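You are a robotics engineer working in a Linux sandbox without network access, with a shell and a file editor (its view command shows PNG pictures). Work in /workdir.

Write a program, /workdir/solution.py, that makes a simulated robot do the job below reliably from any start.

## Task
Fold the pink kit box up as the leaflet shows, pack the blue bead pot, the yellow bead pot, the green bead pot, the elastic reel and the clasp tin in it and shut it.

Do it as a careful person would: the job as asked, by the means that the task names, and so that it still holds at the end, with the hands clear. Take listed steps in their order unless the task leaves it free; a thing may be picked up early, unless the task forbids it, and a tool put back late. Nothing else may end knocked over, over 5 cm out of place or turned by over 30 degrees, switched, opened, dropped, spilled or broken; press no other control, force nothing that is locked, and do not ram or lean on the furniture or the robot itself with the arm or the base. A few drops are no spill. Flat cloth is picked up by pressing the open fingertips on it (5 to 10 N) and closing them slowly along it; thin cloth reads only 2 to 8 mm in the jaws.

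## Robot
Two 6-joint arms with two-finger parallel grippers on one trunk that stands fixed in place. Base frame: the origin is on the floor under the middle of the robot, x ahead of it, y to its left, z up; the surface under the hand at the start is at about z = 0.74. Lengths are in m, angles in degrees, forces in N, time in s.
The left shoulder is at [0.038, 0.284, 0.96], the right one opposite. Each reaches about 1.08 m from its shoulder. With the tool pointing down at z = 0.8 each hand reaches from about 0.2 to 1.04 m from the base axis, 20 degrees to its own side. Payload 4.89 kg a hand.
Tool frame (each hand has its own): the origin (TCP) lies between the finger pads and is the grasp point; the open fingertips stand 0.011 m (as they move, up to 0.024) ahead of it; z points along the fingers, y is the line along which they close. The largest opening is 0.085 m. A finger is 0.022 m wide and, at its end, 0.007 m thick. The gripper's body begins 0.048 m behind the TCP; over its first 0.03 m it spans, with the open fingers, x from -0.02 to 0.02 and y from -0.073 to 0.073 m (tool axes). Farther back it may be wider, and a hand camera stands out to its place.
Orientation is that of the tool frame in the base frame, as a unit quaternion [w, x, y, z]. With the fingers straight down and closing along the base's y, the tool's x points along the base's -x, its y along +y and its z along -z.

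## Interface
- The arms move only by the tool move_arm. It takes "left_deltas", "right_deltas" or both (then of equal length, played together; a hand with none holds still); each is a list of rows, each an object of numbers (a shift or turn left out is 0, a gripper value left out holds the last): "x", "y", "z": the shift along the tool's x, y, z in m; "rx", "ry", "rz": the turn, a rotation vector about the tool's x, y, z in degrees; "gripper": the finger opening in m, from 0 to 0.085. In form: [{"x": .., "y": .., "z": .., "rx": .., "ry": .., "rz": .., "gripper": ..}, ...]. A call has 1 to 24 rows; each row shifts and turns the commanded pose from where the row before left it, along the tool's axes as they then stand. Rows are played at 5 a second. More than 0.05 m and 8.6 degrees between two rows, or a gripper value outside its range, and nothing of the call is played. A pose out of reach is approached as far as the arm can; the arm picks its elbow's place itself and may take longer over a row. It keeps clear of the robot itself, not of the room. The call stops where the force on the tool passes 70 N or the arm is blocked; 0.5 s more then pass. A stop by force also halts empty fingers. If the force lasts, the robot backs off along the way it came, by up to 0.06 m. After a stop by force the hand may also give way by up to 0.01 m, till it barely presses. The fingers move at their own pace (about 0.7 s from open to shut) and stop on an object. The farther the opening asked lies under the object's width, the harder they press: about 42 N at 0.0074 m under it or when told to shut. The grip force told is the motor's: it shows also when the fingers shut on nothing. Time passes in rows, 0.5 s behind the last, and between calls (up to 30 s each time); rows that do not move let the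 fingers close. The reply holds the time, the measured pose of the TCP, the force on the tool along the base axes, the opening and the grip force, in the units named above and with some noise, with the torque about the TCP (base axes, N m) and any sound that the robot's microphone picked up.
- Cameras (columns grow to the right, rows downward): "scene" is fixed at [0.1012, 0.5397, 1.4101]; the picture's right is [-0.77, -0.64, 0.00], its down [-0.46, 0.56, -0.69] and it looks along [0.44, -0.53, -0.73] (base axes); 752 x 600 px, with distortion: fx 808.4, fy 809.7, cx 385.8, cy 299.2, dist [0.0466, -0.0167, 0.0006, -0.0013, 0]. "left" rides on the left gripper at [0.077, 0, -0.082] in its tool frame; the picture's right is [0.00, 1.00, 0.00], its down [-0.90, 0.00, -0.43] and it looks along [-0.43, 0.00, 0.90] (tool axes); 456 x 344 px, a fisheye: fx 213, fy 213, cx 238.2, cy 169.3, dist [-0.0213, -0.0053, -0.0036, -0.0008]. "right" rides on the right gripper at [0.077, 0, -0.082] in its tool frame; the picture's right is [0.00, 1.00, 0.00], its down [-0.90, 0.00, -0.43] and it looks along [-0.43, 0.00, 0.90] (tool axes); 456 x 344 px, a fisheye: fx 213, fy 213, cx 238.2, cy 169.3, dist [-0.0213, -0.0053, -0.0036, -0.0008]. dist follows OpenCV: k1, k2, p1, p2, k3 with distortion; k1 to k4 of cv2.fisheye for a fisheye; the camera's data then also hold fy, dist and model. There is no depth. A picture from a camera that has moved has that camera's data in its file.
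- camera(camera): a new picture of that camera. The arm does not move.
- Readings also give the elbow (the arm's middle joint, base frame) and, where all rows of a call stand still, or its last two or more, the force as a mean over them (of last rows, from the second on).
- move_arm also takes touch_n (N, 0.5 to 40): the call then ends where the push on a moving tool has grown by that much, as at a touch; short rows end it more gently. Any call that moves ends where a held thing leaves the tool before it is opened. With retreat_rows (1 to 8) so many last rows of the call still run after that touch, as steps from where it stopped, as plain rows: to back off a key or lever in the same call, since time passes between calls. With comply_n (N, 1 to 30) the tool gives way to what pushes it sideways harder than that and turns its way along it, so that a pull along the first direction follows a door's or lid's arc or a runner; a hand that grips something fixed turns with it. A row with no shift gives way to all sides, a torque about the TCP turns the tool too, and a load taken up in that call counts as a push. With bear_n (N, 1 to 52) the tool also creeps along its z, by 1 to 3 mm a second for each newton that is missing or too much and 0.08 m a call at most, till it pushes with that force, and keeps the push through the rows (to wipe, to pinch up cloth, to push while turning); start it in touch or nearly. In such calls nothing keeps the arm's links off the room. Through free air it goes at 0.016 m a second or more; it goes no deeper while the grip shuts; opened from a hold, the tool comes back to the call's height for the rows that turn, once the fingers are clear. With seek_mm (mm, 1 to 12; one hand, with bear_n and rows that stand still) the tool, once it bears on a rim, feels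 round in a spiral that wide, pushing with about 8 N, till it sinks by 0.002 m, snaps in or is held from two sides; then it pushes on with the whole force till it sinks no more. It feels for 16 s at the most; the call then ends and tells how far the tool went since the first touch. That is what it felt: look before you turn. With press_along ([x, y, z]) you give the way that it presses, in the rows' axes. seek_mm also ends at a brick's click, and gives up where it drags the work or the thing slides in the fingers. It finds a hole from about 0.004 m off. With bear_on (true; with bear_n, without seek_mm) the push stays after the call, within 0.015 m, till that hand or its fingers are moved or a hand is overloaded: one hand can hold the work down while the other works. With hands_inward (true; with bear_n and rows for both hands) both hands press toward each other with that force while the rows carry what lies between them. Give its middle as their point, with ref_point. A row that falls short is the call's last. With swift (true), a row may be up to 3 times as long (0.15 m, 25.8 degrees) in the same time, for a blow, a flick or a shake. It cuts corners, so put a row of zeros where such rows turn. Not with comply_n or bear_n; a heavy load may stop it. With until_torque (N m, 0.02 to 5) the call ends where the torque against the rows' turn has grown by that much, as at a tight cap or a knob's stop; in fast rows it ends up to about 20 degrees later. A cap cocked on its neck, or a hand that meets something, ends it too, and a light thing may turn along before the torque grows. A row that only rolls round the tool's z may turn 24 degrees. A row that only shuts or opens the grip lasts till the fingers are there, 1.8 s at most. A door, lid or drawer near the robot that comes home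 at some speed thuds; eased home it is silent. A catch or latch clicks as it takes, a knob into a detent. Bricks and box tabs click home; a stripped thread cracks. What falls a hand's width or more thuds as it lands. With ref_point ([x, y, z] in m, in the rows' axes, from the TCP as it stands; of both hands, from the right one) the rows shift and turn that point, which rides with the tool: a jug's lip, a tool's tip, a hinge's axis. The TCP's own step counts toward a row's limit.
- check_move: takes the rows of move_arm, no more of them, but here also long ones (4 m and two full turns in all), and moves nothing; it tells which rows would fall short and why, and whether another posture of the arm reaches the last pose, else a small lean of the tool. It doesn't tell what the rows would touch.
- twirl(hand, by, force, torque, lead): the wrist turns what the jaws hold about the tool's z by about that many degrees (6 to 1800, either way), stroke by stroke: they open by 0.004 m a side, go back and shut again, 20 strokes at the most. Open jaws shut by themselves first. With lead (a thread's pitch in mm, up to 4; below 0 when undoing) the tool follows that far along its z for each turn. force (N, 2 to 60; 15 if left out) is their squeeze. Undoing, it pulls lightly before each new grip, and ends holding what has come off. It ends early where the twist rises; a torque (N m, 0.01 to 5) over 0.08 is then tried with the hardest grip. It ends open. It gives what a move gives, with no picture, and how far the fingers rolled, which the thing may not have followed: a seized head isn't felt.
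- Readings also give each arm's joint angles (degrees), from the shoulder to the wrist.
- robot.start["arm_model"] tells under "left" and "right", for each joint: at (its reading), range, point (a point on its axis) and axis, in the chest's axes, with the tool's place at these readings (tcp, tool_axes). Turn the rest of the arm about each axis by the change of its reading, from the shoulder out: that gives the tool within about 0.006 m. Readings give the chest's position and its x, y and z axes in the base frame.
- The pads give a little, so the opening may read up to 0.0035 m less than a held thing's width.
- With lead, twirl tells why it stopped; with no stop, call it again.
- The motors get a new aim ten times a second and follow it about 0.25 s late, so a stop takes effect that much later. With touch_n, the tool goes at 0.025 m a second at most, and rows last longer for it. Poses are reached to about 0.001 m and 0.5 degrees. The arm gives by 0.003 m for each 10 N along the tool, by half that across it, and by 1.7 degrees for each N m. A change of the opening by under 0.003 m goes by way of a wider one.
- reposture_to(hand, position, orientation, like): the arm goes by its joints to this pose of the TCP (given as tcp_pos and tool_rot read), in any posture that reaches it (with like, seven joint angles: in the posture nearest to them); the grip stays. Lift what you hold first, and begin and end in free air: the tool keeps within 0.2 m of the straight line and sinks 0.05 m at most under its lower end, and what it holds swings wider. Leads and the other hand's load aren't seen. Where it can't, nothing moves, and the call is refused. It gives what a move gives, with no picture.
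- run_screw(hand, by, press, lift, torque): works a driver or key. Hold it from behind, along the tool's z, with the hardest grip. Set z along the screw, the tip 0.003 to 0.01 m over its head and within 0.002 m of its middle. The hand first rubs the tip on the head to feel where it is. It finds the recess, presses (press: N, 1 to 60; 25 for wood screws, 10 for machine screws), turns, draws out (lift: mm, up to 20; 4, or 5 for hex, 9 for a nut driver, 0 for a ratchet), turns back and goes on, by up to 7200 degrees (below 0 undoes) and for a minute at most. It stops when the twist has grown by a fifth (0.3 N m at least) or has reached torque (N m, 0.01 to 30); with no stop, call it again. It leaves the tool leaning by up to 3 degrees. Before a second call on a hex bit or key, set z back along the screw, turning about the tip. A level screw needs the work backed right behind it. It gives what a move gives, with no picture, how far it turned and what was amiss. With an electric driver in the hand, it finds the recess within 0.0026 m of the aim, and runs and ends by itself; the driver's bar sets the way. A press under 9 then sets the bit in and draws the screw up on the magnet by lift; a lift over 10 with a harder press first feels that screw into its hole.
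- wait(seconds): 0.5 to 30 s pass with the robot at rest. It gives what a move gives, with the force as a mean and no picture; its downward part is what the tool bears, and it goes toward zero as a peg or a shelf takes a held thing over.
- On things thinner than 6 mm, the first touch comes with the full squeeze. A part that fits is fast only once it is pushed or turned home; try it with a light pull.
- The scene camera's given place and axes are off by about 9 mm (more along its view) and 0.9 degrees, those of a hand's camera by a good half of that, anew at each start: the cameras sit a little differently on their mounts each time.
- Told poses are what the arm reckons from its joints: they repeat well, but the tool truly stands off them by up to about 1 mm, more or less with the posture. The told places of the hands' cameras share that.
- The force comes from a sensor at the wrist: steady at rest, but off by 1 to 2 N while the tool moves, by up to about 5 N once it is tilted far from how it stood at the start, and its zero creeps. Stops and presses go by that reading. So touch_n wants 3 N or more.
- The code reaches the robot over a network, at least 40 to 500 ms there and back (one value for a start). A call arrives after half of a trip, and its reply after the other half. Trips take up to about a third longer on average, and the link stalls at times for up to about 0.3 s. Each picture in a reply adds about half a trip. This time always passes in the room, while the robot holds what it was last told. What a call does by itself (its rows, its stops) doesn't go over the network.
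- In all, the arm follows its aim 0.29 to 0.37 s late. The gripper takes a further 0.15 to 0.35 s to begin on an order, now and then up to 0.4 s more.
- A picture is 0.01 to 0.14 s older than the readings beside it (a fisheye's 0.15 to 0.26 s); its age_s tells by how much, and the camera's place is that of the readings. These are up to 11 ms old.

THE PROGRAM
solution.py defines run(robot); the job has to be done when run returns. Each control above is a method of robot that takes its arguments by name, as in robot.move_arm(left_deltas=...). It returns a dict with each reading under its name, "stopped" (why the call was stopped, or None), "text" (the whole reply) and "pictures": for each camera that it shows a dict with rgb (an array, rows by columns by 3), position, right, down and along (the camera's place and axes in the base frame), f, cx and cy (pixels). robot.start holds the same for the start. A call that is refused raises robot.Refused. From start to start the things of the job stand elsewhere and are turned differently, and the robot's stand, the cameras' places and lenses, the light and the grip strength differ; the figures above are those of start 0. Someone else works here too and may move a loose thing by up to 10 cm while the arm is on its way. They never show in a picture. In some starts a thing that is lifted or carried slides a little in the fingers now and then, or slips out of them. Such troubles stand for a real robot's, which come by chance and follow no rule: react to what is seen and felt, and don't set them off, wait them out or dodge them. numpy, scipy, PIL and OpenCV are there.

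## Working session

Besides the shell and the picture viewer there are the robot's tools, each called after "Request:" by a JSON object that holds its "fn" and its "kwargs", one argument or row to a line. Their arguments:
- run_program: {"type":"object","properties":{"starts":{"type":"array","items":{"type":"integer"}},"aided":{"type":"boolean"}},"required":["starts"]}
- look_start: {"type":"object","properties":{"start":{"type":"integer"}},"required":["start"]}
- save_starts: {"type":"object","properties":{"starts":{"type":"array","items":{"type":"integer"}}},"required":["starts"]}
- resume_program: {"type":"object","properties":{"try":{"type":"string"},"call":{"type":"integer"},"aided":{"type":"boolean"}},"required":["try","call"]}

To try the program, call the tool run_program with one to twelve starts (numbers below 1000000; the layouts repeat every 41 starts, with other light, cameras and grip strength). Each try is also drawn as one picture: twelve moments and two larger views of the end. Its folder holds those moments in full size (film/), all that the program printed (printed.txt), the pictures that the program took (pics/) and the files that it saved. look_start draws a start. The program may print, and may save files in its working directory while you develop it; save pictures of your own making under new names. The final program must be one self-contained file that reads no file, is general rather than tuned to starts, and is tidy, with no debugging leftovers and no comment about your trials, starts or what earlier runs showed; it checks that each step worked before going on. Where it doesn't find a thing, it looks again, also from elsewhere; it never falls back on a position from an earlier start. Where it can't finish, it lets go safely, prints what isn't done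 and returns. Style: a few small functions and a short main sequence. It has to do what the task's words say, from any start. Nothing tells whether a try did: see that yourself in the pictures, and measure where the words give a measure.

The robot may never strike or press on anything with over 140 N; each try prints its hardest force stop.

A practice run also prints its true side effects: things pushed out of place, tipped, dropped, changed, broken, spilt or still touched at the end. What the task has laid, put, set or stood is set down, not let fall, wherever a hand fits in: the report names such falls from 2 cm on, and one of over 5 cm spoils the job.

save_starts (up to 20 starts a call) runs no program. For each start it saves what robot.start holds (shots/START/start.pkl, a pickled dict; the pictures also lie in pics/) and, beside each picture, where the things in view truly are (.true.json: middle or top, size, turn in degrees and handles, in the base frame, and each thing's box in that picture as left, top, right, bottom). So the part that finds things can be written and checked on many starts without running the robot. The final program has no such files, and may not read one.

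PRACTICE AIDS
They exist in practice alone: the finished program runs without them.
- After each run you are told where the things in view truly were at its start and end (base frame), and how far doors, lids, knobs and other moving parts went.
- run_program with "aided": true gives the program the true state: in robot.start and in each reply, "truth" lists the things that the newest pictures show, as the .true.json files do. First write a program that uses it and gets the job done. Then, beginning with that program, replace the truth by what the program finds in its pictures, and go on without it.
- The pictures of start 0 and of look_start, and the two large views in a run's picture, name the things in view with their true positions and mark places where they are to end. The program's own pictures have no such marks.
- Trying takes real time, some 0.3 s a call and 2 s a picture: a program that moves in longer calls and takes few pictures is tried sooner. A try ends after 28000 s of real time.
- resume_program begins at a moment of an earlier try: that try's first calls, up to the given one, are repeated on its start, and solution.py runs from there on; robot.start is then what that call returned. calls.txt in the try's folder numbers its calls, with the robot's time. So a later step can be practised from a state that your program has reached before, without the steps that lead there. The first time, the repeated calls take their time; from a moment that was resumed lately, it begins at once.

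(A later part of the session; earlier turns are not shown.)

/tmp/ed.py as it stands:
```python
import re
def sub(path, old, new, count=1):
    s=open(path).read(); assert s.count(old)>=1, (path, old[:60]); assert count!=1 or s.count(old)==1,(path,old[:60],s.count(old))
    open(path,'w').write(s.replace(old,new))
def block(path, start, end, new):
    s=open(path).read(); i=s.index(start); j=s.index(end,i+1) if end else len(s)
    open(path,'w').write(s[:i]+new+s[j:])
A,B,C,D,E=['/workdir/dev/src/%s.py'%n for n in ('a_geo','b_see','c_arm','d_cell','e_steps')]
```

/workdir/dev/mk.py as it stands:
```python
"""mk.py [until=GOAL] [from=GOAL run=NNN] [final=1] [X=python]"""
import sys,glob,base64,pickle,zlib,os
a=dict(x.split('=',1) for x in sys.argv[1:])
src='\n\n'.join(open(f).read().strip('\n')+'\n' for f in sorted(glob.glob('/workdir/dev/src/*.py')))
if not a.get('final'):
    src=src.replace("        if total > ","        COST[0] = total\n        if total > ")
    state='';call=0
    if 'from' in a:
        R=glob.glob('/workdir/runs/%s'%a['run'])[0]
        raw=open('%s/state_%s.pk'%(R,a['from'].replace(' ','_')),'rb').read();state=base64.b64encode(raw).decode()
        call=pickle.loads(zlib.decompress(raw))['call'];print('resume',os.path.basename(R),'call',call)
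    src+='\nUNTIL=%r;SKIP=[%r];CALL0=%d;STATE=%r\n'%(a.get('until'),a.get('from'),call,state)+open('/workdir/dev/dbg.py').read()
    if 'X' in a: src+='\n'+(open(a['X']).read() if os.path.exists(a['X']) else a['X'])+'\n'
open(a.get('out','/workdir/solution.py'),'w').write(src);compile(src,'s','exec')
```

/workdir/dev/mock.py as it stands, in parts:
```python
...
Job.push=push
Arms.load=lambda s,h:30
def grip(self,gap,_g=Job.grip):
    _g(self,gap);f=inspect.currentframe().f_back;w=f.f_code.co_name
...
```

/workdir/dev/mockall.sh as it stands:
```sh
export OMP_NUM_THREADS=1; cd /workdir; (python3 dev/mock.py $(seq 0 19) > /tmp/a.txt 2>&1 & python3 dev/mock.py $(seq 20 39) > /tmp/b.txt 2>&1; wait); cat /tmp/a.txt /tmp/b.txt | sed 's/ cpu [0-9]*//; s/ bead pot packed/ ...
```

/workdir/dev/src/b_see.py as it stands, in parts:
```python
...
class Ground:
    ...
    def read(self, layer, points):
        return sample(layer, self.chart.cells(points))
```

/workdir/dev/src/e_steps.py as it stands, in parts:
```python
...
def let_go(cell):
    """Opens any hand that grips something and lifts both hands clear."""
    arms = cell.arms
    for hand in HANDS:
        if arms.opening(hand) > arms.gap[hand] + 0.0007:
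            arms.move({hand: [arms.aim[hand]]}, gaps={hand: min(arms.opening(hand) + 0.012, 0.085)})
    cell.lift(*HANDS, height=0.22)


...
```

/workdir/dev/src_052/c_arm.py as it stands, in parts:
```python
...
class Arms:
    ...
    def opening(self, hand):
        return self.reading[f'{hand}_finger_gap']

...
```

```bash
cd /workdir && python3 - <<'EOF'
exec(open('/tmp/ed.py').read())
sub(E,"gaps={hand: min(arms.opening(hand) + 0.012, 0.085)})","gaps={hand: np.clip(arms.opening(hand) + 0.012, 0.045, 0.085)})")
sub('dev/mock.py',"Arms.load=lambda s,h:30","Arms.load=lambda s,h:30\nArms.clicks=property(lambda s:2,lambda s,v:0)")
EOF
nproc; time bash dev/mockall.sh | grep '\[' | cut -c1-250
```

```text
2
15 TL yaw -170 x 0.41  rsu(6,8,-0) fwu(1,5,-0) [front wall up c47] [roll sp6] rwi(-2,-7,-5)
21 TL yaw 156 x 0.42  rsu(-2,8,-0) rwi(-6,1,-10) [Rwing in c48] fi(6,-7,20)
31 T yaw 166 x 0.43  fwu(-1,5,0) [front wall up c47] fi(-2,-1,5)
36 TL yaw -167 x 0.36  rsu(2,10,0) fwu(-2,4,0) [front wall up c54]
real	7m45.076s
user	13m26.443s
sys	1m22.021s
```

```bash
cd /workdir && python3 dev/mock.py -v 36 | grep -A3 "^front wall up" | cut -c1-250; python3 dev/mk.py
```

```text
front wall up
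    left spin 180 | other tip [ 2.19 24.49 19.96] lean [5. 9.] yaw 41 | 53.5
    WHY front wall up left spare [64. 66.] roll [129. 128.] ob -2 key1 ball6 at [ 0.41 -0.02  0.78] | other sp 164 ob 199 b35 | hh 92 1 17 8
    left spin 0 | other tip [1.07 3.96 0.63] lean [-10.  17.] yaw 2 | 7.2
```

Request:
{"fn": "run_program", "kwargs": {
  "starts": [1,6,9,11,12,13,17,18,19,22,23,36],
  "aided": true
}}

```text
start 1: the program ran to its end; ended at 740 s after 297 calls; force stops 0; side effects: none; picture: runs/061_start1/film.png
truly, at the start (base frame, m): pink kit box middle [0.341, 0.008, 0.741], turned -180.0 degrees; bead pot middle [0.466, 0.201, 0.748], turned -145.0 degrees; pink kit box inside top [0.341, 0.007, 0.743], turned -180.0 degrees; bead pot middle [0.553, 0.154, 0.748], turned -145.0 degrees; bead pot middle [0.556, -0.136, 0.748], turned 127.0 degrees; elastic reel middle [0.523, -0.021, 0.748], turned -111.0 degrees; clasp tin middle [0.534, -0.231, 0.748], turned -153.0 degrees; orange t-shirt middle [0.437, 0.424, 0.77], its own corners (two of the hem, then the upper outer ends) [[0.455, 0.416, 0.745], [0.421, 0.475, 0.745], [0.399, 0.511, 0.749], [0.503, 0.351, 0.745]], the middle of its top edge [0.437, 0.539, 0.745], 24% lying open; pink kit box left lid wing middle [0.433, -0.203, 0.741], turned to 0.0 degrees (shut 90.0, open 0.0); leaflet middle [0.714, -0.027, 0.873], turned -87.0 degrees; grey basket middle [0.43, 0.44, 0.76], turned -90.0 degrees; pink kit box lid flap middle [0.342, -0.297, 0.741], turned to 0.0 degrees (shut 90.0, open 0.0); pink kit box left back ear middle [0.443, -0.098, 0.741], turned to 0.0 degrees (shut 90.0, open 0.0); pink kit box left front ear middle [0.443, 0.116, 0.741], turned to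 -0.0 degrees (shut 90.0, open 0.0); pink kit box lid middle [0.342, -0.2, 0.741], turned to 0.0 degrees (shut 90.0, open 0.0); pink kit box inner wall middle [0.341, 0.172, 0.741], turned to 0.0 degrees (shut 90.0, open 0.0)
truly, at the end (base frame, m): pink kit box middle [0.384, 0.057, 0.741], turned 179.0 degrees; pink kit box inside top [0.384, 0.056, 0.743], turned 179.0 degrees; orange t-shirt middle [0.437, 0.424, 0.77], its own corners (two of the hem, then the upper outer ends) [[0.455, 0.416, 0.745], [0.421, 0.475, 0.745], [0.399, 0.511, 0.749], [0.503, 0.351, 0.745]], the middle of its top edge [0.437, 0.539, 0.745], 24% lying open; grey basket middle [0.43, 0.44, 0.76], turned -90.0 degrees; pink kit box wall top middle [0.386, 0.136, 0.792], turned to 82.7 degrees (shut 90.0, open 0.0); pink kit box front wall middle [0.386, 0.139, 0.767], turned to 89.5 degrees (shut 90.0, open 0.0); pink kit box lid flap middle [0.386, 0.127, 0.773], turned to 87.8 degrees (shut 90.0, open 0.0); pink kit box inner wall middle [0.386, 0.132, 0.768], turned to 96.4 degrees (shut 90.0, open 0.0)
truly, parts that move: pink kit box left lid wing turns from 90 (shut) to 0 (open) degrees: 0 at the start, 0 to 152.9 on the way, 91.4 at the end; pink kit box lid flap turns from 90 (shut) to 0 (open) degrees: 0 at the start, 0 to 145.7 on the way, 87.8 at the end; pink kit box left back ear turns from 90 (shut) to 0 (open) degrees: 0 at the start, -28 to 166.8 on the way, 89.4 at the end; pink kit box left front ear turns from 90 (shut) to 0 (open) degrees: -0 at the start, -28 to 169.8 on the way, 89.6 at the end; pink kit box lid turns from 90 (shut) to 0 (open) degrees: 0 at the start, 0 to 91.7 on the way, 91.7 at the end; pink kit box inner wall turns from 90 (shut) to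 0 (open) degrees: 0 at the start, 0 to 100 on the way, 96.4 at the end; pink kit box wall top turns from 90 (shut) to 0 (open) degrees: -0 at the start, -0 to 97.4 on the way, 82.7 at the end; pink kit box front wall turns from 90 (shut) to 0 (open) degrees: -0 at the start, -0.2 to 90.5 on the way, 89.5 at the end
The box is packed and shut.

start 6: the program ran to its end; ended at 926 s after 401 calls; force stops 0; side effects: none; picture: runs/061_start6/film.png
truly, at the start (base frame, m): pink kit box middle [0.572, 0.063, 0.741], turned 115.0 degrees; bead pot middle [0.853, 0.102, 0.748], turned -132.0 degrees; pink kit box inside top [0.57, 0.063, 0.743], turned 115.0 degrees; bead pot middle [0.833, 0.003, 0.748], turned 112.0 degrees; bead pot middle [0.674, -0.076, 0.748], turned -137.0 degrees; elastic reel middle [0.745, -0.131, 0.748], turned -18.0 degrees; clasp tin middle [0.609, -0.199, 0.748], turned 115.0 degrees; pink kit box right side middle [0.529, 0.156, 0.741], turned to -0.0 degrees (shut 90.0, open 0.0); pink kit box right front ear middle [0.627, 0.2, 0.741], turned to -0.0 degrees (shut 90.0, open 0.0); pink kit box right back ear middle [0.433, 0.111, 0.741], turned to 0.0 degrees (shut 90.0, open 0.0); pink kit box front wall middle [0.669, 0.108, 0.741], turned to -0.0 degrees (shut 90.0, open 0.0); leaflet middle [0.818, -0.278, 0.873], turned -133.0 degrees; pink kit box back wall middle [0.475, 0.019, 0.741], turned to -0.0 degrees (shut 90.0, open 0.0); pink kit box wall top middle [0.695, 0.12, 0.741], turned to -0.0 degrees (shut 90.0, open 0.0); pink kit box inner wall middle [0.72, 0.131, 0.741], turned to -0.0 degrees (shut 90.0, open 0.0); pink kit box right lid wing middle [0.342, 0.058, 0.741], turned to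 0.0 degrees (shut 90.0, open 0.0)
truly, at the end (base frame, m): pink kit box middle [0.693, 0.103, 0.741], turned 109.0 degrees
truly, parts that move: pink kit box right side turns from 90 (shut) to 0 (open) degrees: -0 at the start, -0 to 146.7 on the way, 89.5 at the end; pink kit box right front ear turns from 90 (shut) to 0 (open) degrees: -0 at the start, -27.9 to 168.1 on the way, 89.6 at the end; pink kit box right back ear turns from 90 (shut) to 0 (open) degrees: 0 at the start, -27.9 to 168.8 on the way, 89.4 at the end; pink kit box front wall turns from 90 (shut) to 0 (open) degrees: -0 at the start, -0.1 to 90.5 on the way, 89.5 at the end; pink kit box back wall turns from 90 (shut) to 0 (open) degrees: -0 at the start, -0.1 to 35.2 on the way, 35.2 at the end; pink kit box wall top turns from 90 (shut) to 0 (open) degrees: -0 at the start, -0 to 97.4 on the way, 81.5 at the end; pink kit box inner wall turns from 90 (shut) to 0 (open) degrees: -0 at the start, -0 to 108.7 on the way, 97.6 at the end; pink kit box right lid wing turns from 90 (shut) to 0 (open) degrees: 0 at the start, 0 to 154.3 on the way, 92.3 at the end
clasp tin packed: the clasp tin is not where it seemed to be
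clasp tin packed: the clasp tin is not where it seemed to be
clasp tin packed: the clasp tin is not where it seemed to be
clasp tin packed: the clasp tin is not where it seemed to be
The box is packed and shut.

start 9: the program ran to its end; ended at 692 s after 297 calls; force stops 0; side effects: none; picture: runs/061_start9/film.png
truly, at the start (base frame, m): pink kit box middle [0.391, 0.028, 0.741], turned 167.0 degrees; bead pot middle [0.547, 0.253, 0.748], turned 83.0 degrees; pink kit box inside top [0.391, 0.026, 0.743], turned 167.0 degrees; bead pot middle [0.548, 0.179, 0.748], turned 14.0 degrees; bead pot middle [0.608, 0.097, 0.748], turned 28.0 degrees; elastic reel middle [0.603, -0.065, 0.748], turned -123.0 degrees; clasp tin middle [0.571, -0.186, 0.748], turned -114.0 degrees; pink kit box inner wall middle [0.428, 0.187, 0.741], turned to -0.0 degrees (shut 90.0, open 0.0); pink kit box wall top middle [0.421, 0.159, 0.741], turned to -0.0 degrees (shut 90.0, open 0.0); pink kit box left front ear middle [0.514, 0.11, 0.741], turned to -0.0 degrees (shut 90.0, open 0.0); pink kit box front wall middle [0.415, 0.132, 0.741], turned to -0.0 degrees (shut 90.0, open 0.0); leaflet middle [0.765, 0.142, 0.873], turned -86.0 degrees; pink kit box left lid wing middle [0.434, -0.199, 0.741], turned to 0.0 degrees (shut 90.0, open 0.0); pink kit box left back ear middle [0.467, -0.099, 0.741], turned to 0.0 degrees (shut 90.0, open 0.0); pink kit box right front ear middle [0.316, 0.155, 0.741], turned to -0.0 degrees (shut 90.0, open 0.0); orange t-shirt middle [0.487, 0.474, 0.77], its own corners (two of the hem, then the upper outer ends) [[0.505, 0.466, 0.745], [0.471, 0.525, 0.745], [0.449, 0.561, 0.749], [0.553, 0.401, 0.745]],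 the middle of its top edge [0.487, 0.589, 0.745], 24% lying open
truly, at the end (base frame, m): pink kit box inside top [0.427, 0.037, 0.743], turned 173.0 degrees; orange t-shirt middle [0.487, 0.474, 0.77], its own corners (two of the hem, then the upper outer ends) [[0.505, 0.466, 0.745], [0.471, 0.525, 0.745], [0.449, 0.561, 0.749], [0.553, 0.401, 0.745]], the middle of its top edge [0.487, 0.589, 0.745], 24% lying open; grey basket middle [0.48, 0.49, 0.76], turned -90.0 degrees; pink kit box wall top middle [0.437, 0.116, 0.792], turned to 82.6 degrees (shut 90.0, open 0.0); pink kit box front wall middle [0.437, 0.119, 0.767], turned to 89.5 degrees (shut 90.0, open 0.0); pink kit box inner wall middle [0.436, 0.112, 0.768], turned to 96.6 degrees (shut 90.0, open 0.0); pink kit box lid flap middle [0.436, 0.108, 0.77], turned to 86.8 degrees (shut 90.0, open 0.0)
truly, parts that move: pink kit box inner wall turns from 90 (shut) to 0 (open) degrees: -0 at the start, -0 to 100 on the way, 96.6 at the end; pink kit box wall top turns from 90 (shut) to 0 (open) degrees: -0 at the start, -0 to 97 on the way, 82.6 at the end; pink kit box left front ear turns from 90 (shut) to 0 (open) degrees: -0 at the start, -31.6 to 168.3 on the way, 89.6 at the end; pink kit box front wall turns from 90 (shut) to 0 (open) degrees: -0 at the start, -0.1 to 90.6 on the way, 89.5 at the end; pink kit box left lid wing turns from 90 (shut) to 0 (open) degrees: 0 at the start, 0 to 155.2 on the way, 92.8 at the end; pink kit box left back ear turns from 90 (shut) to 0 (open) degrees: 0 at the start, -31.6 to 166.8 on the way, 89.4 at the end; pink kit box right front ear turns from 90 (shut) to 0 (open) degrees: -0 at the start, -30.4 to 168.5 on the way, 89.6 at the end; pink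 kit box lid turns from 90 (shut) to 0 (open) degrees: -0 at the start, -0.9 to 92.9 on the way, 92.9 at the end
blue bead pot packed: the fingers missed the blue bead pot
The box is packed and shut.

start 11: the program ran to its end; ended at 770 s after 332 calls; force stops 0; side effects: none; picture: runs/061_start11/film.png
truly, at the start (base frame, m): pink kit box middle [0.482, -0.079, 0.741], turned 149.0 degrees; bead pot middle [0.582, 0.177, 0.748], turned -48.0 degrees; pink kit box inside top [0.482, -0.081, 0.743], turned 149.0 degrees; bead pot middle [0.688, 0.03, 0.748], turned 24.0 degrees; bead pot middle [0.692, -0.04, 0.748], turned -90.0 degrees; elastic reel middle [0.685, -0.095, 0.748], turned -85.0 degrees; clasp tin middle [0.675, -0.165, 0.748], turned -116.0 degrees; pink kit box left back ear middle [0.516, -0.222, 0.741], turned to 0.0 degrees (shut 90.0, open 0.0); pink kit box back wall middle [0.428, -0.171, 0.741], turned to -0.0 degrees (shut 90.0, open 0.0); pink kit box left side middle [0.57, -0.131, 0.741], turned to -0.0 degrees (shut 90.0, open 0.0); pink kit box left lid wing middle [0.453, -0.308, 0.741], turned to 0.0 degrees (shut 90.0, open 0.0); pink kit box lid middle [0.376, -0.259, 0.741], turned to -0.0 degrees (shut 90.0, open 0.0); pink kit box right back ear middle [0.341, -0.119, 0.741], turned to 0.0 degrees (shut 90.0, open 0.0); pink kit box left front ear middle [0.624, -0.038, 0.741], turned to -0.0 degrees (shut 90.0, open 0.0); pink kit box inner wall middle [0.565, 0.061, 0.741], turned to -0.0 degrees (shut 90.0, open 0.0); pink kit box right lid wing middle [0.296, -0.215, 0.741], turned to 0.0 degrees (shut 90.0, open 0.0)
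truly, at the end (base frame, m): pink kit box middle [0.55, -0.052, 0.741], turned 164.0 degrees; orange t-shirt middle [0.587, 0.374, 0.77], its own corners (two of the hem, then the upper outer ends) [[0.605, 0.366, 0.745], [0.571, 0.425, 0.745], [0.549, 0.461, 0.749], [0.653, 0.301, 0.745]], the middle of its top edge [0.587, 0.489, 0.745], 24% lying open; grey basket middle [0.58, 0.39, 0.76], turned -90.0 degrees; pink kit box back wall middle [0.528, -0.132, 0.767], turned to 87.4 degrees (shut 90.0, open 0.0)
truly, parts that move: pink kit box left back ear turns from 90 (shut) to 0 (open) degrees: 0 at the start, -27.9 to 167.9 on the way, 89.4 at the end; pink kit box back wall turns from 90 (shut) to 0 (open) degrees: -0 at the start, -0.1 to 87.4 on the way, 87.4 at the end; pink kit box left side turns from 90 (shut) to 0 (open) degrees: -0 at the start, -0 to 146.7 on the way, 89.5 at the end; pink kit box left lid wing turns from 90 (shut) to 0 (open) degrees: 0 at the start, 0 to 146.6 on the way, 87.8 at the end; pink kit box lid turns from 90 (shut) to 0 (open) degrees: -0 at the start, -0.8 to 92.3 on the way, 92.3 at the end; pink kit box right back ear turns from 90 (shut) to 0 (open) degrees: 0 at the start, -33.7 to 168.7 on the way, 89.4 at the end; pink kit box left front ear turns from 90 (shut) to 0 (open) degrees: -0 at the start, -27.9 to 168.6 on the way, 89.6 at the end; pink kit box inner wall turns from 90 (shut) to 0 (open) degrees: -0 at the start, -0 to 109 on the way, 97.7 at the end
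clasp tin packed: the fingers missed the clasp tin
The box is packed and shut.

start 12: the program ran to its end; ended at 681 s after 288 calls; force stops 0; side effects: none; picture: runs/061_start12/film.png
truly, at the start (base frame, m): pink kit box middle [0.408, 0.1, 0.741], turned 174.0 degrees; bead pot middle [0.606, 0.156, 0.748], turned -164.0 degrees; pink kit box inside top [0.408, 0.098, 0.743], turned 174.0 degrees; bead pot middle [0.633, 0.249, 0.748], turned 96.0 degrees; bead pot middle [0.555, -0.111, 0.748], turned -70.0 degrees; elastic reel middle [0.601, 0.052, 0.748], turned 165.0 degrees; clasp tin middle [0.657, -0.215, 0.748], turned 25.0 degrees; pink kit box left front ear middle [0.521, 0.196, 0.741], turned to -0.0 degrees (shut 90.0, open 0.0); pink kit box left lid wing middle [0.477, -0.12, 0.741], turned to 0.0 degrees (shut 90.0, open 0.0); pink kit box wall top middle [0.423, 0.234, 0.741], turned to -0.0 degrees (shut 90.0, open 0.0); pink kit box front wall middle [0.42, 0.206, 0.741], turned to -0.0 degrees (shut 90.0, open 0.0); pink kit box inner wall middle [0.426, 0.262, 0.741], turned to 0.0 degrees (shut 90.0, open 0.0); pink kit box left side middle [0.509, 0.089, 0.741], turned to -0.0 degrees (shut 90.0, open 0.0); leaflet middle [0.774, 0.047, 0.873], turned -91.0 degrees; pink kit box left back ear middle [0.498, -0.017, 0.741], turned to 0.0 degrees (shut 90.0, open 0.0); orange t-shirt middle [0.487, 0.424, 0.77], its own corners (two of the hem, then the upper outer ends) [[0.505, 0.417, 0.745], [0.471, 0.475, 0.745], [0.449, 0.511, 0.749], [0.553, 0.351, 0.745]], the middle of its top edge [0.487, 0.539, 0.745], 24% lying open
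truly, at the end (base frame, m): pink kit box middle [0.4, 0.046, 0.741], turned 175.0 degrees; pink kit box inside top [0.4, 0.045, 0.743], turned 175.0 degrees; orange t-shirt middle [0.487, 0.424, 0.77], its own corners (two of the hem, then the upper outer ends) [[0.505, 0.417, 0.745], [0.471, 0.475, 0.745], [0.449, 0.511, 0.749], [0.553, 0.351, 0.745]], the middle of its top edge [0.487, 0.539, 0.745], 24% lying open; grey basket middle [0.48, 0.44, 0.76], turned -90.0 degrees; pink kit box wall top middle [0.407, 0.125, 0.792], turned to 83.8 degrees (shut 90.0, open 0.0); pink kit box front wall middle [0.407, 0.128, 0.767], turned to 89.5 degrees (shut 90.0, open 0.0); pink kit box inner wall middle [0.406, 0.121, 0.768], turned to 95.4 degrees (shut 90.0, open 0.0); pink kit box lid flap middle [0.406, 0.116, 0.771], turned to 87.1 degrees (shut 90.0, open 0.0)
truly, parts that move: pink kit box left front ear turns from 90 (shut) to 0 (open) degrees: -0 at the start, -43.3 to 168.1 on the way, 89.6 at the end; pink kit box left lid wing turns from 90 (shut) to 0 (open) degrees: 0 at the start, 0 to 157 on the way, 94 at the end; pink kit box wall top turns from 90 (shut) to 0 (open) degrees: -0 at the start, -0 to 96.8 on the way, 83.8 at the end; pink kit box front wall turns from 90 (shut) to 0 (open) degrees: -0 at the start, -0.2 to 90.5 on the way, 89.5 at the end; pink kit box inner wall turns from 90 (shut) to 0 (open) degrees: 0 at the start, 0 to 100.2 on the way, 95.4 at the end; pink kit box left side turns from 90 (shut) to 0 (open) degrees: -0 at the start, -0 to 150.4 on the way, 89.8 at the end; pink kit box left back ear turns from 90 (shut) to 0 (open) degrees: 0 at the start, -43.2 to 169.6 on the way, 89.4 at the end; pink kit box lid turns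 from 90 (shut) to 0 (open) degrees: 0 at the start, -1.2 to 92.6 on the way, 92.6 at the end
The box is packed and shut.

start 13: the program ran to its end; ended at 759 s after 315 calls; force stops 0; side effects: none; picture: runs/061_start13/film.png
truly, at the start (base frame, m): pink kit box middle [0.337, 0.037, 0.741], turned 171.0 degrees; bead pot middle [0.458, 0.224, 0.748], turned 77.0 degrees; pink kit box inside top [0.337, 0.036, 0.743], turned 171.0 degrees; bead pot middle [0.48, -0.135, 0.748], turned -24.0 degrees; bead pot middle [0.554, 0.067, 0.748], turned 147.0 degrees; elastic reel middle [0.557, -0.056, 0.748], turned -85.0 degrees; clasp tin middle [0.512, -0.25, 0.748], turned -170.0 degrees; leaflet middle [0.703, 0.077, 0.873], turned -91.0 degrees; pink kit box left front ear middle [0.454, 0.128, 0.741], turned to -0.0 degrees (shut 90.0, open 0.0); orange t-shirt middle [0.437, 0.424, 0.77], its own corners (two of the hem, then the upper outer ends) [[0.455, 0.416, 0.745], [0.421, 0.475, 0.745], [0.399, 0.511, 0.749], [0.503, 0.351, 0.745]], the middle of its top edge [0.437, 0.539, 0.745], 24% lying open; pink kit box left lid wing middle [0.394, -0.186, 0.741], turned to 0.0 degrees (shut 90.0, open 0.0); pink kit box left back ear middle [0.42, -0.083, 0.741], turned to 0.0 degrees (shut 90.0, open 0.0); grey basket middle [0.43, 0.44, 0.76], turned -90.0 degrees; pink kit box inner wall middle [0.362, 0.199, 0.741], turned to 0.0 degrees (shut 90.0, open 0.0); pink kit box wall top middle [0.358, 0.171, 0.741], turned to -0.0 degrees (shut 90.0, open 0.0); pink kit box front wall middle [0.354, 0.143, 0.741], turned to -0.0 degrees (shut 90.0, open 0.0)
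truly, at the end (base frame, m): pink kit box inside top [0.368, 0.042, 0.743], turned -178.0 degrees; orange t-shirt middle [0.437, 0.424, 0.77], its own corners (two of the hem, then the upper outer ends) [[0.455, 0.416, 0.745], [0.421, 0.475, 0.745], [0.399, 0.511, 0.749], [0.503, 0.351, 0.745]], the middle of its top edge [0.437, 0.539, 0.745], 24% lying open; grey basket middle [0.43, 0.44, 0.76], turned -90.0 degrees; pink kit box wall top middle [0.366, 0.122, 0.792], turned to 83.2 degrees (shut 90.0, open 0.0); pink kit box front wall middle [0.365, 0.126, 0.767], turned to 89.5 degrees (shut 90.0, open 0.0); pink kit box inner wall middle [0.366, 0.119, 0.768], turned to 96.0 degrees (shut 90.0, open 0.0); pink kit box lid flap middle [0.366, 0.114, 0.77], turned to 86.7 degrees (shut 90.0, open 0.0)
truly, parts that move: pink kit box left front ear turns from 90 (shut) to 0 (open) degrees: -0 at the start, -41 to 170.3 on the way, 89.6 at the end; pink kit box left lid wing turns from 90 (shut) to 0 (open) degrees: 0 at the start, 0 to 154.8 on the way, 92.5 at the end; pink kit box left back ear turns from 90 (shut) to 0 (open) degrees: 0 at the start, -41 to 168.1 on the way, 89.4 at the end; pink kit box inner wall turns from 90 (shut) to 0 (open) degrees: 0 at the start, 0 to 100.2 on the way, 96 at the end; pink kit box wall top turns from 90 (shut) to 0 (open) degrees: -0 at the start, -0 to 97.7 on the way, 83.2 at the end; pink kit box front wall turns from 90 (shut) to 0 (open) degrees: -0 at the start, -0.2 to 90.6 on the way, 89.5 at the end; pink kit box lid turns from 90 (shut) to 0 (open) degrees: 0 at the start, -0.2 to 93 on the way, 93 at the end; pink kit box lid flap turns from 90 (shut) to 0 (open) degrees: 0 at the start, 0 to 144.4 on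 the way, 86.7 at the end
The box is packed and shut.

start 17: the program ran to its end; ended at 647 s after 283 calls; force stops 0; side effects: none; picture: runs/061_start17/film.png
truly, at the start (base frame, m): pink kit box middle [0.396, 0.088, 0.741], turned -175.0 degrees; bead pot middle [0.6, 0.238, 0.748], turned -57.0 degrees; pink kit box inside top [0.396, 0.087, 0.743], turned -175.0 degrees; bead pot middle [0.492, 0.298, 0.748], turned 101.0 degrees; bead pot middle [0.594, 0.046, 0.748], turned -47.0 degrees; elastic reel middle [0.592, -0.02, 0.748], turned -90.0 degrees; clasp tin middle [0.585, -0.101, 0.748], turned -64.0 degrees; pink kit box left lid wing middle [0.504, -0.115, 0.741], turned to 0.0 degrees (shut 90.0, open 0.0); pink kit box left back ear middle [0.505, -0.01, 0.741], turned to 0.0 degrees (shut 90.0, open 0.0); pink kit box lid middle [0.412, -0.119, 0.741], turned to 0.0 degrees (shut 90.0, open 0.0); pink kit box lid flap middle [0.42, -0.216, 0.741], turned to 0.0 degrees (shut 90.0, open 0.0); pink kit box back wall middle [0.404, -0.018, 0.741], turned to -0.0 degrees (shut 90.0, open 0.0); orange t-shirt middle [0.487, 0.474, 0.77], its own corners (two of the hem, then the upper outer ends) [[0.505, 0.466, 0.745], [0.471, 0.525, 0.745], [0.449, 0.561, 0.749], [0.553, 0.401, 0.745]], the middle of its top edge [0.487, 0.589, 0.745], 24% lying open; pink kit box left front ear middle [0.489, 0.204, 0.741], turned to -0.0 degrees (shut 90.0, open 0.0); leaflet middle [0.767, 0.073, 0.873], turned -82.0 degrees; pink kit box right lid wing middle [0.322, -0.13, 0.741], turned to 0.0 degrees (shut 90.0, open 0.0)
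truly, at the end (base frame, m): pink kit box inside top [0.401, 0.049, 0.743], turned -173.0 degrees; orange t-shirt middle [0.487, 0.474, 0.77], its own corners (two of the hem, then the upper outer ends) [[0.505, 0.466, 0.745], [0.471, 0.525, 0.745], [0.449, 0.561, 0.749], [0.553, 0.401, 0.745]], the middle of its top edge [0.487, 0.589, 0.745], 24% lying open; grey basket middle [0.48, 0.49, 0.76], turned -90.0 degrees; pink kit box wall top middle [0.392, 0.129, 0.792], turned to 83.2 degrees (shut 90.0, open 0.0); pink kit box front wall middle [0.391, 0.132, 0.767], turned to 89.5 degrees (shut 90.0, open 0.0); pink kit box inner wall middle [0.392, 0.125, 0.768], turned to 95.9 degrees (shut 90.0, open 0.0); pink kit box lid flap middle [0.393, 0.12, 0.771], turned to 87.3 degrees (shut 90.0, open 0.0)
truly, parts that move: pink kit box left lid wing turns from 90 (shut) to 0 (open) degrees: 0 at the start, 0 to 152.3 on the way, 91 at the end; pink kit box left back ear turns from 90 (shut) to 0 (open) degrees: 0 at the start, -30.5 to 167.5 on the way, 89.4 at the end; pink kit box lid turns from 90 (shut) to 0 (open) degrees: 0 at the start, -1 to 92.4 on the way, 92.4 at the end; pink kit box lid flap turns from 90 (shut) to 0 (open) degrees: 0 at the start, 0 to 146 on the way, 87.3 at the end; pink kit box back wall turns from 90 (shut) to 0 (open) degrees: -0 at the start, -0.2 to 37.5 on the way, 37.5 at the end; pink kit box left front ear turns from 90 (shut) to 0 (open) degrees: -0 at the start, -30.6 to 167 on the way, 89.6 at the end; pink kit box right lid wing turns from 90 (shut) to 0 (open) degrees: 0 at the start, 0 to 151.5 on the way, 90.5 at the end; pink kit box inner wall turns from 90 (shut) to 0 (open) degrees: 0 at the start, 0 to 99.4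 on the way, 95.9 at the end
The box is packed and shut.

start 18: the program ran to its end; ended at 739 s after 316 calls; force stops 0; side effects: none; picture: runs/061_start18/film.png
truly, at the start (base frame, m): pink kit box middle [0.342, -0.01, 0.741], turned -173.0 degrees; bead pot middle [0.525, -0.236, 0.748], turned -165.0 degrees; pink kit box inside top [0.342, -0.011, 0.743], turned -173.0 degrees; bead pot middle [0.532, 0.145, 0.748], turned 112.0 degrees; bead pot middle [0.527, -0.065, 0.748], turned 3.0 degrees; elastic reel middle [0.531, 0.03, 0.748], turned -44.0 degrees; clasp tin middle [0.574, -0.308, 0.748], turned 70.0 degrees; leaflet middle [0.725, -0.032, 0.873], turned -80.0 degrees; pink kit box left front ear middle [0.429, 0.109, 0.741], turned to -0.0 degrees (shut 90.0, open 0.0); orange t-shirt middle [0.437, 0.374, 0.77], its own corners (two of the hem, then the upper outer ends) [[0.455, 0.366, 0.745], [0.421, 0.425, 0.745], [0.399, 0.461, 0.749], [0.503, 0.301, 0.745]], the middle of its top edge [0.437, 0.489, 0.745], 24% lying open; grey basket middle [0.43, 0.39, 0.76], turned -90.0 degrees; pink kit box left side middle [0.443, 0.003, 0.741], turned to -0.0 degrees (shut 90.0, open 0.0); pink kit box inner wall middle [0.322, 0.152, 0.741], turned to 0.0 degrees (shut 90.0, open 0.0); pink kit box wall top middle [0.325, 0.125, 0.741], turned to -0.0 degrees (shut 90.0, open 0.0); pink kit box front wall middle [0.329, 0.096, 0.741], turned to -0.0 degrees (shut 90.0, open 0.0); pink kit box lid flap middle [0.379, -0.312, 0.741], turned to 0.0 degrees (shut 90.0, open 0.0)
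truly, at the end (base frame, m): pink kit box middle [0.405, 0.047, 0.741], turned 178.0 degrees; pink kit box inside top [0.405, 0.045, 0.743], turned 178.0 degrees; orange t-shirt middle [0.437, 0.374, 0.77], its own corners (two of the hem, then the upper outer ends) [[0.455, 0.366, 0.745], [0.421, 0.425, 0.745], [0.399, 0.461, 0.749], [0.503, 0.301, 0.745]], the middle of its top edge [0.437, 0.489, 0.745], 24% lying open; grey basket middle [0.43, 0.39, 0.76], turned -90.0 degrees; pink kit box wall top middle [0.407, 0.126, 0.792], turned to 83.1 degrees (shut 90.0, open 0.0); pink kit box front wall middle [0.408, 0.129, 0.767], turned to 89.5 degrees (shut 90.0, open 0.0); pink kit box right front ear middle [0.36, 0.127, 0.767], turned to 89.6 degrees (shut 90.0, open 0.0); pink kit box inner wall middle [0.407, 0.122, 0.768], turned to 96.0 degrees (shut 90.0, open 0.0); pink kit box lid flap middle [0.407, 0.117, 0.769], turned to 86.6 degrees (shut 90.0, open 0.0)
truly, parts that move: pink kit box left front ear turns from 90 (shut) to 0 (open) degrees: -0 at the start, -27.9 to 172 on the way, 89.6 at the end; pink kit box left side turns from 90 (shut) to 0 (open) degrees: -0 at the start, -0 to 146.8 on the way, 89.7 at the end; pink kit box inner wall turns from 90 (shut) to 0 (open) degrees: 0 at the start, 0 to 100.1 on the way, 96 at the end; pink kit box wall top turns from 90 (shut) to 0 (open) degrees: -0 at the start, -0 to 96.9 on the way, 83.1 at the end; pink kit box front wall turns from 90 (shut) to 0 (open) degrees: -0 at the start, -0.2 to 90.5 on the way, 89.5 at the end; pink kit box lid flap turns from 90 (shut) to 0 (open) degrees: 0 at the start, 0 to 142.1 on the way, 86.6 at the end; pink kit box lid turns from 90 (shut) to 0 (open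) degrees: 0 at the start, -1.2 to 93.1 on the way, 93.1 at the end; pink kit box left lid wing turns from 90 (shut) to 0 (open) degrees: 0 at the start, 0 to 154 on the way, 92 at the end
clasp tin packed: the box does not look as it should
The box is packed and shut.

start 19: the program ran to its end; ended at 364 s after 166 calls; force stops 1, the hardest at 77 N; side effects: none; picture: runs/061_start19/film.png
truly, at the start (base frame, m): pink kit box middle [0.397, 0.041, 0.741], turned -158.0 degrees; bead pot middle [0.466, 0.312, 0.748], turned -108.0 degrees; pink kit box inside top [0.398, 0.039, 0.743], turned -158.0 degrees; bead pot middle [0.584, 0.278, 0.748], turned 134.0 degrees; bead pot middle [0.624, 0.127, 0.748], turned -90.0 degrees; elastic reel middle [0.624, 0.02, 0.748], turned 174.0 degrees; clasp tin middle [0.632, -0.064, 0.748], turned -146.0 degrees; pink kit box left lid wing middle [0.562, -0.12, 0.741], turned to 0.0 degrees (shut 90.0, open 0.0); pink kit box left back ear middle [0.531, -0.019, 0.741], turned to 0.0 degrees (shut 90.0, open 0.0); pink kit box lid middle [0.476, -0.152, 0.741], turned to 0.0 degrees (shut 90.0, open 0.0); orange t-shirt middle [0.487, 0.524, 0.77], its own corners (two of the hem, then the upper outer ends) [[0.505, 0.516, 0.745], [0.471, 0.575, 0.745], [0.449, 0.611, 0.749], [0.553, 0.451, 0.745]], the middle of its top edge [0.487, 0.639, 0.745], 24% lying open; pink kit box lid flap middle [0.513, -0.242, 0.741], turned to -0.0 degrees (shut 90.0, open 0.0); pink kit box back wall middle [0.438, -0.058, 0.741], turned to -0.0 degrees (shut 90.0, open 0.0); grey basket middle [0.48, 0.54, 0.76], turned -90.0 degrees; pink kit box right lid wing middle [0.393, -0.19, 0.741], turned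 to 0.0 degrees (shut 90.0, open 0.0); pink kit box left side middle [0.491, 0.079, 0.741], turned to -0.0 degrees (shut 90.0, open 0.0)
truly, at the end (base frame, m): pink kit box middle [0.401, -0.009, 0.742], turned -162.0 degrees; bead pot middle [0.466, 0.312, 0.748], turned -108.0 degrees; pink kit box inside top [0.402, -0.011, 0.743], turned -162.0 degrees; bead pot middle [0.584, 0.278, 0.748], turned 134.0 degrees; bead pot middle [0.624, 0.127, 0.748], turned -90.0 degrees; elastic reel middle [0.624, 0.02, 0.748], turned 174.0 degrees; clasp tin middle [0.632, -0.064, 0.748], turned -146.0 degrees; orange t-shirt middle [0.487, 0.524, 0.77], its own corners (two of the hem, then the upper outer ends) [[0.505, 0.516, 0.745], [0.471, 0.575, 0.745], [0.449, 0.611, 0.749], [0.553, 0.451, 0.745]], the middle of its top edge [0.487, 0.639, 0.745], 24% lying open; grey basket middle [0.48, 0.54, 0.76], turned -90.0 degrees; pink kit box lid flap middle [0.494, -0.3, 0.741], turned to -0.0 degrees (shut 90.0, open 0.0); pink kit box right lid wing middle [0.379, -0.239, 0.742], turned to 0.1 degrees (shut 90.0, open 0.0); pink kit box lid middle [0.465, -0.208, 0.742], turned to -0.1 degrees (shut 90.0, open 0.0); pink kit box inner wall middle [0.368, 0.097, 0.807], turned to 14.4 degrees (shut 90.0, open 0.0); pink kit box wall top middle [0.366, 0.102, 0.78], turned to 45.5 degrees (shut 90.0, open 0.0); pink kit box left lid wing middle [0.552, -0.183, 0.742], turned to 0.0 degrees (shut 90.0, open 0.0); pink kit box right back ear middle [0.379, -0.1, 0.767], turned to 87.2 degrees (shut 90.0, open 0.0)
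truly, parts that move: pink kit box left lid wing turns from 90 (shut) to 0 (open) degrees: 0 at the start, 0 to 0 on the way, 0 at the end; pink kit box left back ear turns from 90 (shut) to 0 (open) degrees: 0 at the start, -27.9 to 166.8 on the way, 80.9 at the end; pink kit box lid turns from 90 (shut) to 0 (open) degrees: 0 at the start, -0.1 to 0 on the way, -0.1 at the end; pink kit box lid flap turns from 90 (shut) to 0 (open) degrees: -0 at the start, -0 to -0 on the way, -0 at the end; pink kit box back wall turns from 90 (shut) to 0 (open) degrees: -0 at the start, -0 to 0.4 on the way, 0.1 at the end; pink kit box right lid wing turns from 90 (shut) to 0 (open) degrees: 0 at the start, 0 to 0.1 on the way, 0.1 at the end; pink kit box left side turns from 90 (shut) to 0 (open) degrees: -0 at the start, -0 to 146.6 on the way, 88 at the end; pink kit box left front ear turns from 90 (shut) to 0 (open) degrees: -0 at the start, -27.9 to 168.2 on the way, 89.3 at the end
inner wall rolled over: the arm does not reach that far
inner wall rolled over: the arm does not reach that far
inner wall rolled over: the arm does not reach that far
inner wall rolled over: the arm does not reach that far
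inner wall rolled over: the arm does not reach that far
hands clear: the arm does not reach that far
Not done: inner wall rolled over, right wing in, left wing in, flap in, back wall creased, back wall up, blue bead pot packed, yellow bead pot packed, green bead pot packed, elastic reel packed, clasp tin packed, lid shut

start 22: the program ran to its end; ended at 665 s after 282 calls; force stops 0; side effects: none; picture: runs/061_start22/film.png
truly, at the start (base frame, m): pink kit box middle [0.368, -0.004, 0.741], turned -178.0 degrees; bead pot middle [0.528, 0.299, 0.748], turned -36.0 degrees; pink kit box inside top [0.368, -0.006, 0.743], turned -178.0 degrees; bead pot middle [0.491, 0.185, 0.748], turned -160.0 degrees; bead pot middle [0.569, 0.203, 0.748], turned 179.0 degrees; elastic reel middle [0.556, 0.07, 0.748], turned 133.0 degrees; clasp tin middle [0.586, -0.14, 0.748], turned 82.0 degrees; pink kit box left back ear middle [0.474, -0.107, 0.741], turned to 0.0 degrees (shut 90.0, open 0.0); pink kit box left side middle [0.47, -0.001, 0.741], turned to -0.0 degrees (shut 90.0, open 0.0); orange t-shirt middle [0.437, 0.474, 0.77], its own corners (two of the hem, then the upper outer ends) [[0.455, 0.466, 0.745], [0.421, 0.525, 0.745], [0.399, 0.561, 0.749], [0.503, 0.401, 0.745]], the middle of its top edge [0.437, 0.589, 0.745], 24% lying open; pink kit box left lid wing middle [0.467, -0.212, 0.741], turned to 0.0 degrees (shut 90.0, open 0.0); pink kit box back wall middle [0.372, -0.111, 0.741], turned to -0.0 degrees (shut 90.0, open 0.0); grey basket middle [0.43, 0.49, 0.76], turned -90.0 degrees; leaflet middle [0.728, 0.132, 0.873], turned -86.0 degrees; pink kit box left front ear middle [0.466, 0.107, 0.741], turned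 to -0.0 degrees (shut 90.0, open 0.0); pink kit box lid middle [0.376, -0.212, 0.741], turned to -0.0 degrees (shut 90.0, open 0.0)
truly, at the end (base frame, m): pink kit box middle [0.419, 0.041, 0.741], turned 177.0 degrees; orange t-shirt middle [0.437, 0.474, 0.77], its own corners (two of the hem, then the upper outer ends) [[0.455, 0.466, 0.745], [0.421, 0.525, 0.745], [0.399, 0.561, 0.749], [0.503, 0.401, 0.745]], the middle of its top edge [0.437, 0.589, 0.745], 24% lying open; grey basket middle [0.43, 0.49, 0.76], turned -90.0 degrees; pink kit box wall top middle [0.422, 0.12, 0.792], turned to 81.4 degrees (shut 90.0, open 0.0); pink kit box front wall middle [0.423, 0.123, 0.767], turned to 89.5 degrees (shut 90.0, open 0.0); pink kit box inner wall middle [0.422, 0.116, 0.768], turned to 97.7 degrees (shut 90.0, open 0.0); pink kit box lid flap middle [0.422, 0.111, 0.772], turned to 87.5 degrees (shut 90.0, open 0.0)
truly, parts that move: pink kit box left back ear turns from 90 (shut) to 0 (open) degrees: 0 at the start, -27.9 to 169 on the way, 89.4 at the end; pink kit box left side turns from 90 (shut) to 0 (open) degrees: -0 at the start, -0 to 146.7 on the way, 89.7 at the end; pink kit box left lid wing turns from 90 (shut) to 0 (open) degrees: 0 at the start, 0 to 151.7 on the way, 90.7 at the end; pink kit box back wall turns from 90 (shut) to 0 (open) degrees: -0 at the start, -0.2 to 37.9 on the way, 37.8 at the end; pink kit box left front ear turns from 90 (shut) to 0 (open) degrees: -0 at the start, -27.9 to 166.6 on the way, 89.6 at the end; pink kit box lid turns from 90 (shut) to 0 (open) degrees: -0 at the start, -1 to 92.1 on the way, 92.1 at the end; pink kit box inner wall turns from 90 (shut) to 0 (open) degrees: -0 at the start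, -0 to 100.1 on the way, 97.7 at the end; pink kit box wall top turns from 90 (shut) to 0 (open) degrees: -0 at the start, -0 to 97 on the way, 81.4 at the end
The box is packed and shut.

start 23: the program ran to its end; ended at 760 s after 369 calls; force stops 0; side effects: none; picture: runs/061_start23/film.png
truly, at the start (base frame, m): pink kit box middle [0.456, -0.121, 0.741], turned -165.0 degrees; bead pot middle [0.682, 0.006, 0.748], turned 9.0 degrees; pink kit box inside top [0.457, -0.122, 0.743], turned -165.0 degrees; bead pot middle [0.6, 0.144, 0.748], turned -36.0 degrees; bead pot middle [0.625, -0.067, 0.748], turned 169.0 degrees; elastic reel middle [0.669, -0.164, 0.748], turned 153.0 degrees; clasp tin middle [0.665, -0.266, 0.748], turned 59.0 degrees; pink kit box lid middle [0.509, -0.322, 0.741], turned to 0.0 degrees (shut 90.0, open 0.0); pink kit box left lid wing middle [0.598, -0.302, 0.741], turned to 0.0 degrees (shut 90.0, open 0.0); pink kit box back wall middle [0.483, -0.224, 0.741], turned to -0.0 degrees (shut 90.0, open 0.0); pink kit box left back ear middle [0.581, -0.198, 0.741], turned to 0.0 degrees (shut 90.0, open 0.0); pink kit box right lid wing middle [0.421, -0.348, 0.741], turned to 0.0 degrees (shut 90.0, open 0.0); pink kit box lid flap middle [0.533, -0.416, 0.741], turned to 0.0 degrees (shut 90.0, open 0.0); pink kit box right back ear middle [0.385, -0.249, 0.741], turned to 0.0 degrees (shut 90.0, open 0.0); pink kit box left side middle [0.555, -0.095, 0.741], turned to -0.0 degrees (shut 90.0, open 0.0); orange t-shirt middle [0.537, 0.324, 0.77], its own corners (two of the hem, then the upper outer ends) [[0.555, 0.316, 0.745], [0.521, 0.375, 0.745], [0.499, 0.411, 0.749], [0.603, 0.251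, 0.745]], the middle of its top edge [0.537, 0.439, 0.745], 24% lying open
truly, at the end (base frame, m): pink kit box middle [0.425, -0.045, 0.741], turned -162.0 degrees; bead pot middle [0.425, -0.049, 0.751], turned -16.0 degrees; pink kit box inside top [0.426, -0.046, 0.743], turned -162.0 degrees; bead pot middle [0.467, -0.038, 0.751], turned -54.0 degrees; bead pot middle [0.383, -0.064, 0.751], turned -169.0 degrees; elastic reel middle [0.413, -0.004, 0.751], turned 88.0 degrees; clasp tin middle [0.665, -0.266, 0.748], turned 59.0 degrees; pink kit box lid flap middle [0.498, -0.27, 0.883], turned to 72.7 degrees (shut 90.0, open 0.0); pink kit box right lid wing middle [0.41, -0.232, 0.835], turned to 89.2 degrees (shut 90.0, open 0.0); pink kit box lid middle [0.481, -0.219, 0.818], turned to -0.1 degrees (shut 90.0, open 0.0); orange t-shirt middle [0.537, 0.324, 0.77], its own corners (two of the hem, then the upper outer ends) [[0.555, 0.316, 0.745], [0.521, 0.375, 0.745], [0.499, 0.411, 0.749], [0.603, 0.251, 0.745]], the middle of its top edge [0.537, 0.439, 0.745], 24% lying open; grey basket middle [0.53, 0.34, 0.76], turned -90.0 degrees; pink kit box left lid wing middle [0.547, -0.188, 0.835], turned to 90.4 degrees (shut 90.0, open 0.0); pink kit box right back ear middle [0.403, -0.135, 0.767], turned to 88.0 degrees (shut 90.0, open 0.0); pink kit box back wall middle [0.456, -0.142, 0.757], turned to 37.1 degrees (shut 90.0, open 0.0); pink kit box left back ear middle [0.496, -0.106, 0.767], turned to 86.3 degrees (shut 90.0, open 0.0)
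truly, parts that move: pink kit box lid turns from 90 (shut) to 0 (open) degrees: 0 at the start, -1.1 to 13.5 on the way, -0.1 at the end; pink kit box left lid wing turns from 90 (shut) to 0 (open) degrees: 0 at the start, 0 to 151.2 on the way, 90.4 at the end; pink kit box back wall turns from 90 (shut) to 0 (open) degrees: -0 at the start, -0.1 to 37.1 on the way, 37.1 at the end; pink kit box left back ear turns from 90 (shut) to 0 (open) degrees: 0 at the start, -27.9 to 166.4 on the way, 86.3 at the end; pink kit box right lid wing turns from 90 (shut) to 0 (open) degrees: 0 at the start, 0 to 149.5 on the way, 89.2 at the end; pink kit box lid flap turns from 90 (shut) to 0 (open) degrees: 0 at the start, 0 to 142.8 on the way, 72.7 at the end; pink kit box right back ear turns from 90 (shut) to 0 (open) degrees: 0 at the start, -37.1 to 169.8 on the way, 88 at the end; pink kit box left side turns from 90 (shut) to 0 (open) degrees: -0 at the start, -0 to 146.5 on the way, 89.7 at the end
clasp tin packed: the clasp tin is not where it seemed to be
clasp tin packed: the clasp tin is not where it seemed to be
clasp tin packed: the clasp tin is not where it seemed to be
clasp tin packed: the clasp tin is not where it seemed to be
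clasp tin packed: the clasp tin is not where it seemed to be
Not done: clasp tin packed, lid shut

start 36: the program ran to its end; ended at 376 s after 163 calls; force stops 1, the hardest at 93 N; side effects: none; picture: runs/061_start36/film.png
truly, at the start (base frame, m): pink kit box middle [0.365, 0.152, 0.741], turned -167.0 degrees; bead pot middle [0.551, 0.249, 0.748], turned -87.0 degrees; pink kit box inside top [0.365, 0.151, 0.743], turned -167.0 degrees; bead pot middle [0.508, 0.322, 0.748], turned 126.0 degrees; bead pot middle [0.578, 0.189, 0.748], turned 25.0 degrees; elastic reel middle [0.563, 0.081, 0.748], turned 15.0 degrees; clasp tin middle [0.558, -0.019, 0.748], turned 72.0 degrees; orange t-shirt middle [0.487, 0.524, 0.77], its own corners (two of the hem, then the upper outer ends) [[0.505, 0.516, 0.745], [0.471, 0.575, 0.745], [0.449, 0.611, 0.749], [0.553, 0.451, 0.745]], the middle of its top edge [0.487, 0.639, 0.745], 24% lying open; grey basket middle [0.48, 0.54, 0.76], turned -90.0 degrees; pink kit box left lid wing middle [0.501, -0.034, 0.741], turned to 0.0 degrees (shut 90.0, open 0.0); leaflet middle [0.75, 0.054, 0.873], turned -84.0 degrees; pink kit box left front ear middle [0.44, 0.28, 0.741], turned to -0.0 degrees (shut 90.0, open 0.0); pink kit box lid flap middle [0.432, -0.145, 0.741], turned to 0.0 degrees (shut 90.0, open 0.0); pink kit box lid middle [0.411, -0.051, 0.741], turned to 0.0 degrees (shut 90.0, open 0.0); pink kit box inner wall middle [0.329, 0.311, 0.741], turned to 0.0 degrees (shut 90.0, open 0.0); pink kit box left back ear middle [0.487, 0.071, 0.741], turned to 0.0 degrees (shut 90.0, open 0.0)
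truly, at the end (base frame, m): pink kit box middle [0.385, 0.012, 0.741], turned -163.0 degrees; bead pot middle [0.551, 0.249, 0.748], turned -87.0 degrees; pink kit box inside top [0.385, 0.01, 0.743], turned -163.0 degrees; bead pot middle [0.508, 0.322, 0.748], turned 126.0 degrees; bead pot middle [0.578, 0.189, 0.748], turned 25.0 degrees; elastic reel middle [0.563, 0.081, 0.748], turned 15.0 degrees; clasp tin middle [0.558, -0.019, 0.748], turned 72.0 degrees; orange t-shirt middle [0.487, 0.524, 0.77], its own corners (two of the hem, then the upper outer ends) [[0.505, 0.516, 0.745], [0.471, 0.575, 0.745], [0.449, 0.611, 0.749], [0.553, 0.451, 0.745]], the middle of its top edge [0.487, 0.639, 0.745], 24% lying open; grey basket middle [0.48, 0.54, 0.76], turned -90.0 degrees; pink kit box lid flap middle [0.474, -0.28, 0.741], turned to -0.0 degrees (shut 90.0, open 0.0); pink kit box right lid wing middle [0.36, -0.217, 0.742], turned to 0.1 degrees (shut 90.0, open 0.0); pink kit box lid middle [0.446, -0.187, 0.742], turned to -0.1 degrees (shut 90.0, open 0.0); pink kit box inner wall middle [0.354, 0.114, 0.808], turned to 16.4 degrees (shut 90.0, open 0.0); pink kit box wall top middle [0.351, 0.122, 0.781], turned to 47.6 degrees (shut 90.0, open 0.0); pink kit box left lid wing middle [0.534, -0.163, 0.742], turned to 0.1 degrees (shut 90.0, open 0.0); pink kit box left front ear middle [0.408, 0.101, 0.767], turned to 89.1 degrees (shut 90.0, open 0.0)
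truly, parts that move: pink kit box left lid wing turns from 90 (shut) to 0 (open) degrees: 0 at the start, 0 to 0.1 on the way, 0.1 at the end; pink kit box left front ear turns from 90 (shut) to 0 (open) degrees: -0 at the start, -27.9 to 170.6 on the way, 89.1 at the end; pink kit box lid flap turns from 90 (shut) to 0 (open) degrees: 0 at the start, 0 to 0 on the way, -0 at the end; pink kit box lid turns from 90 (shut) to 0 (open) degrees: 0 at the start, -0.1 to 0 on the way, -0.1 at the end; pink kit box inner wall turns from 90 (shut) to 0 (open) degrees: 0 at the start, 0 to 38.1 on the way, 16.4 at the end; pink kit box left back ear turns from 90 (shut) to 0 (open) degrees: 0 at the start, -27.9 to 170.4 on the way, 76.9 at the end; pink kit box right lid wing turns from 90 (shut) to 0 (open) degrees: 0 at the start, 0 to 0.1 on the way, 0.1 at the end; pink kit box wall top turns from 90 (shut) to 0 (open) degrees: -0 at the start, -0 to 97.5 on the way, 47.6 at the end
inner wall rolled over: the arm does not reach that far
inner wall rolled over: the arm does not reach that far
inner wall rolled over: the arm does not reach that far
inner wall rolled over: the arm does not reach that far
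inner wall rolled over: the arm does not reach that far
hands clear: the arm does not reach that far
hands clear: stopped in row 2 (right hand): the force on the tool passed its limit at 93 N (the readings are from after the stop) (hand on the other arm); the commanded pose is now the measured one
Not done: inner wall rolled over, right wing in, left wing in, flap in, back wall creased, back wall up, blue bead pot packed, yellow bead pot packed, green bead pot packed, elastic reel packed, clasp tin packed, lid shut
```

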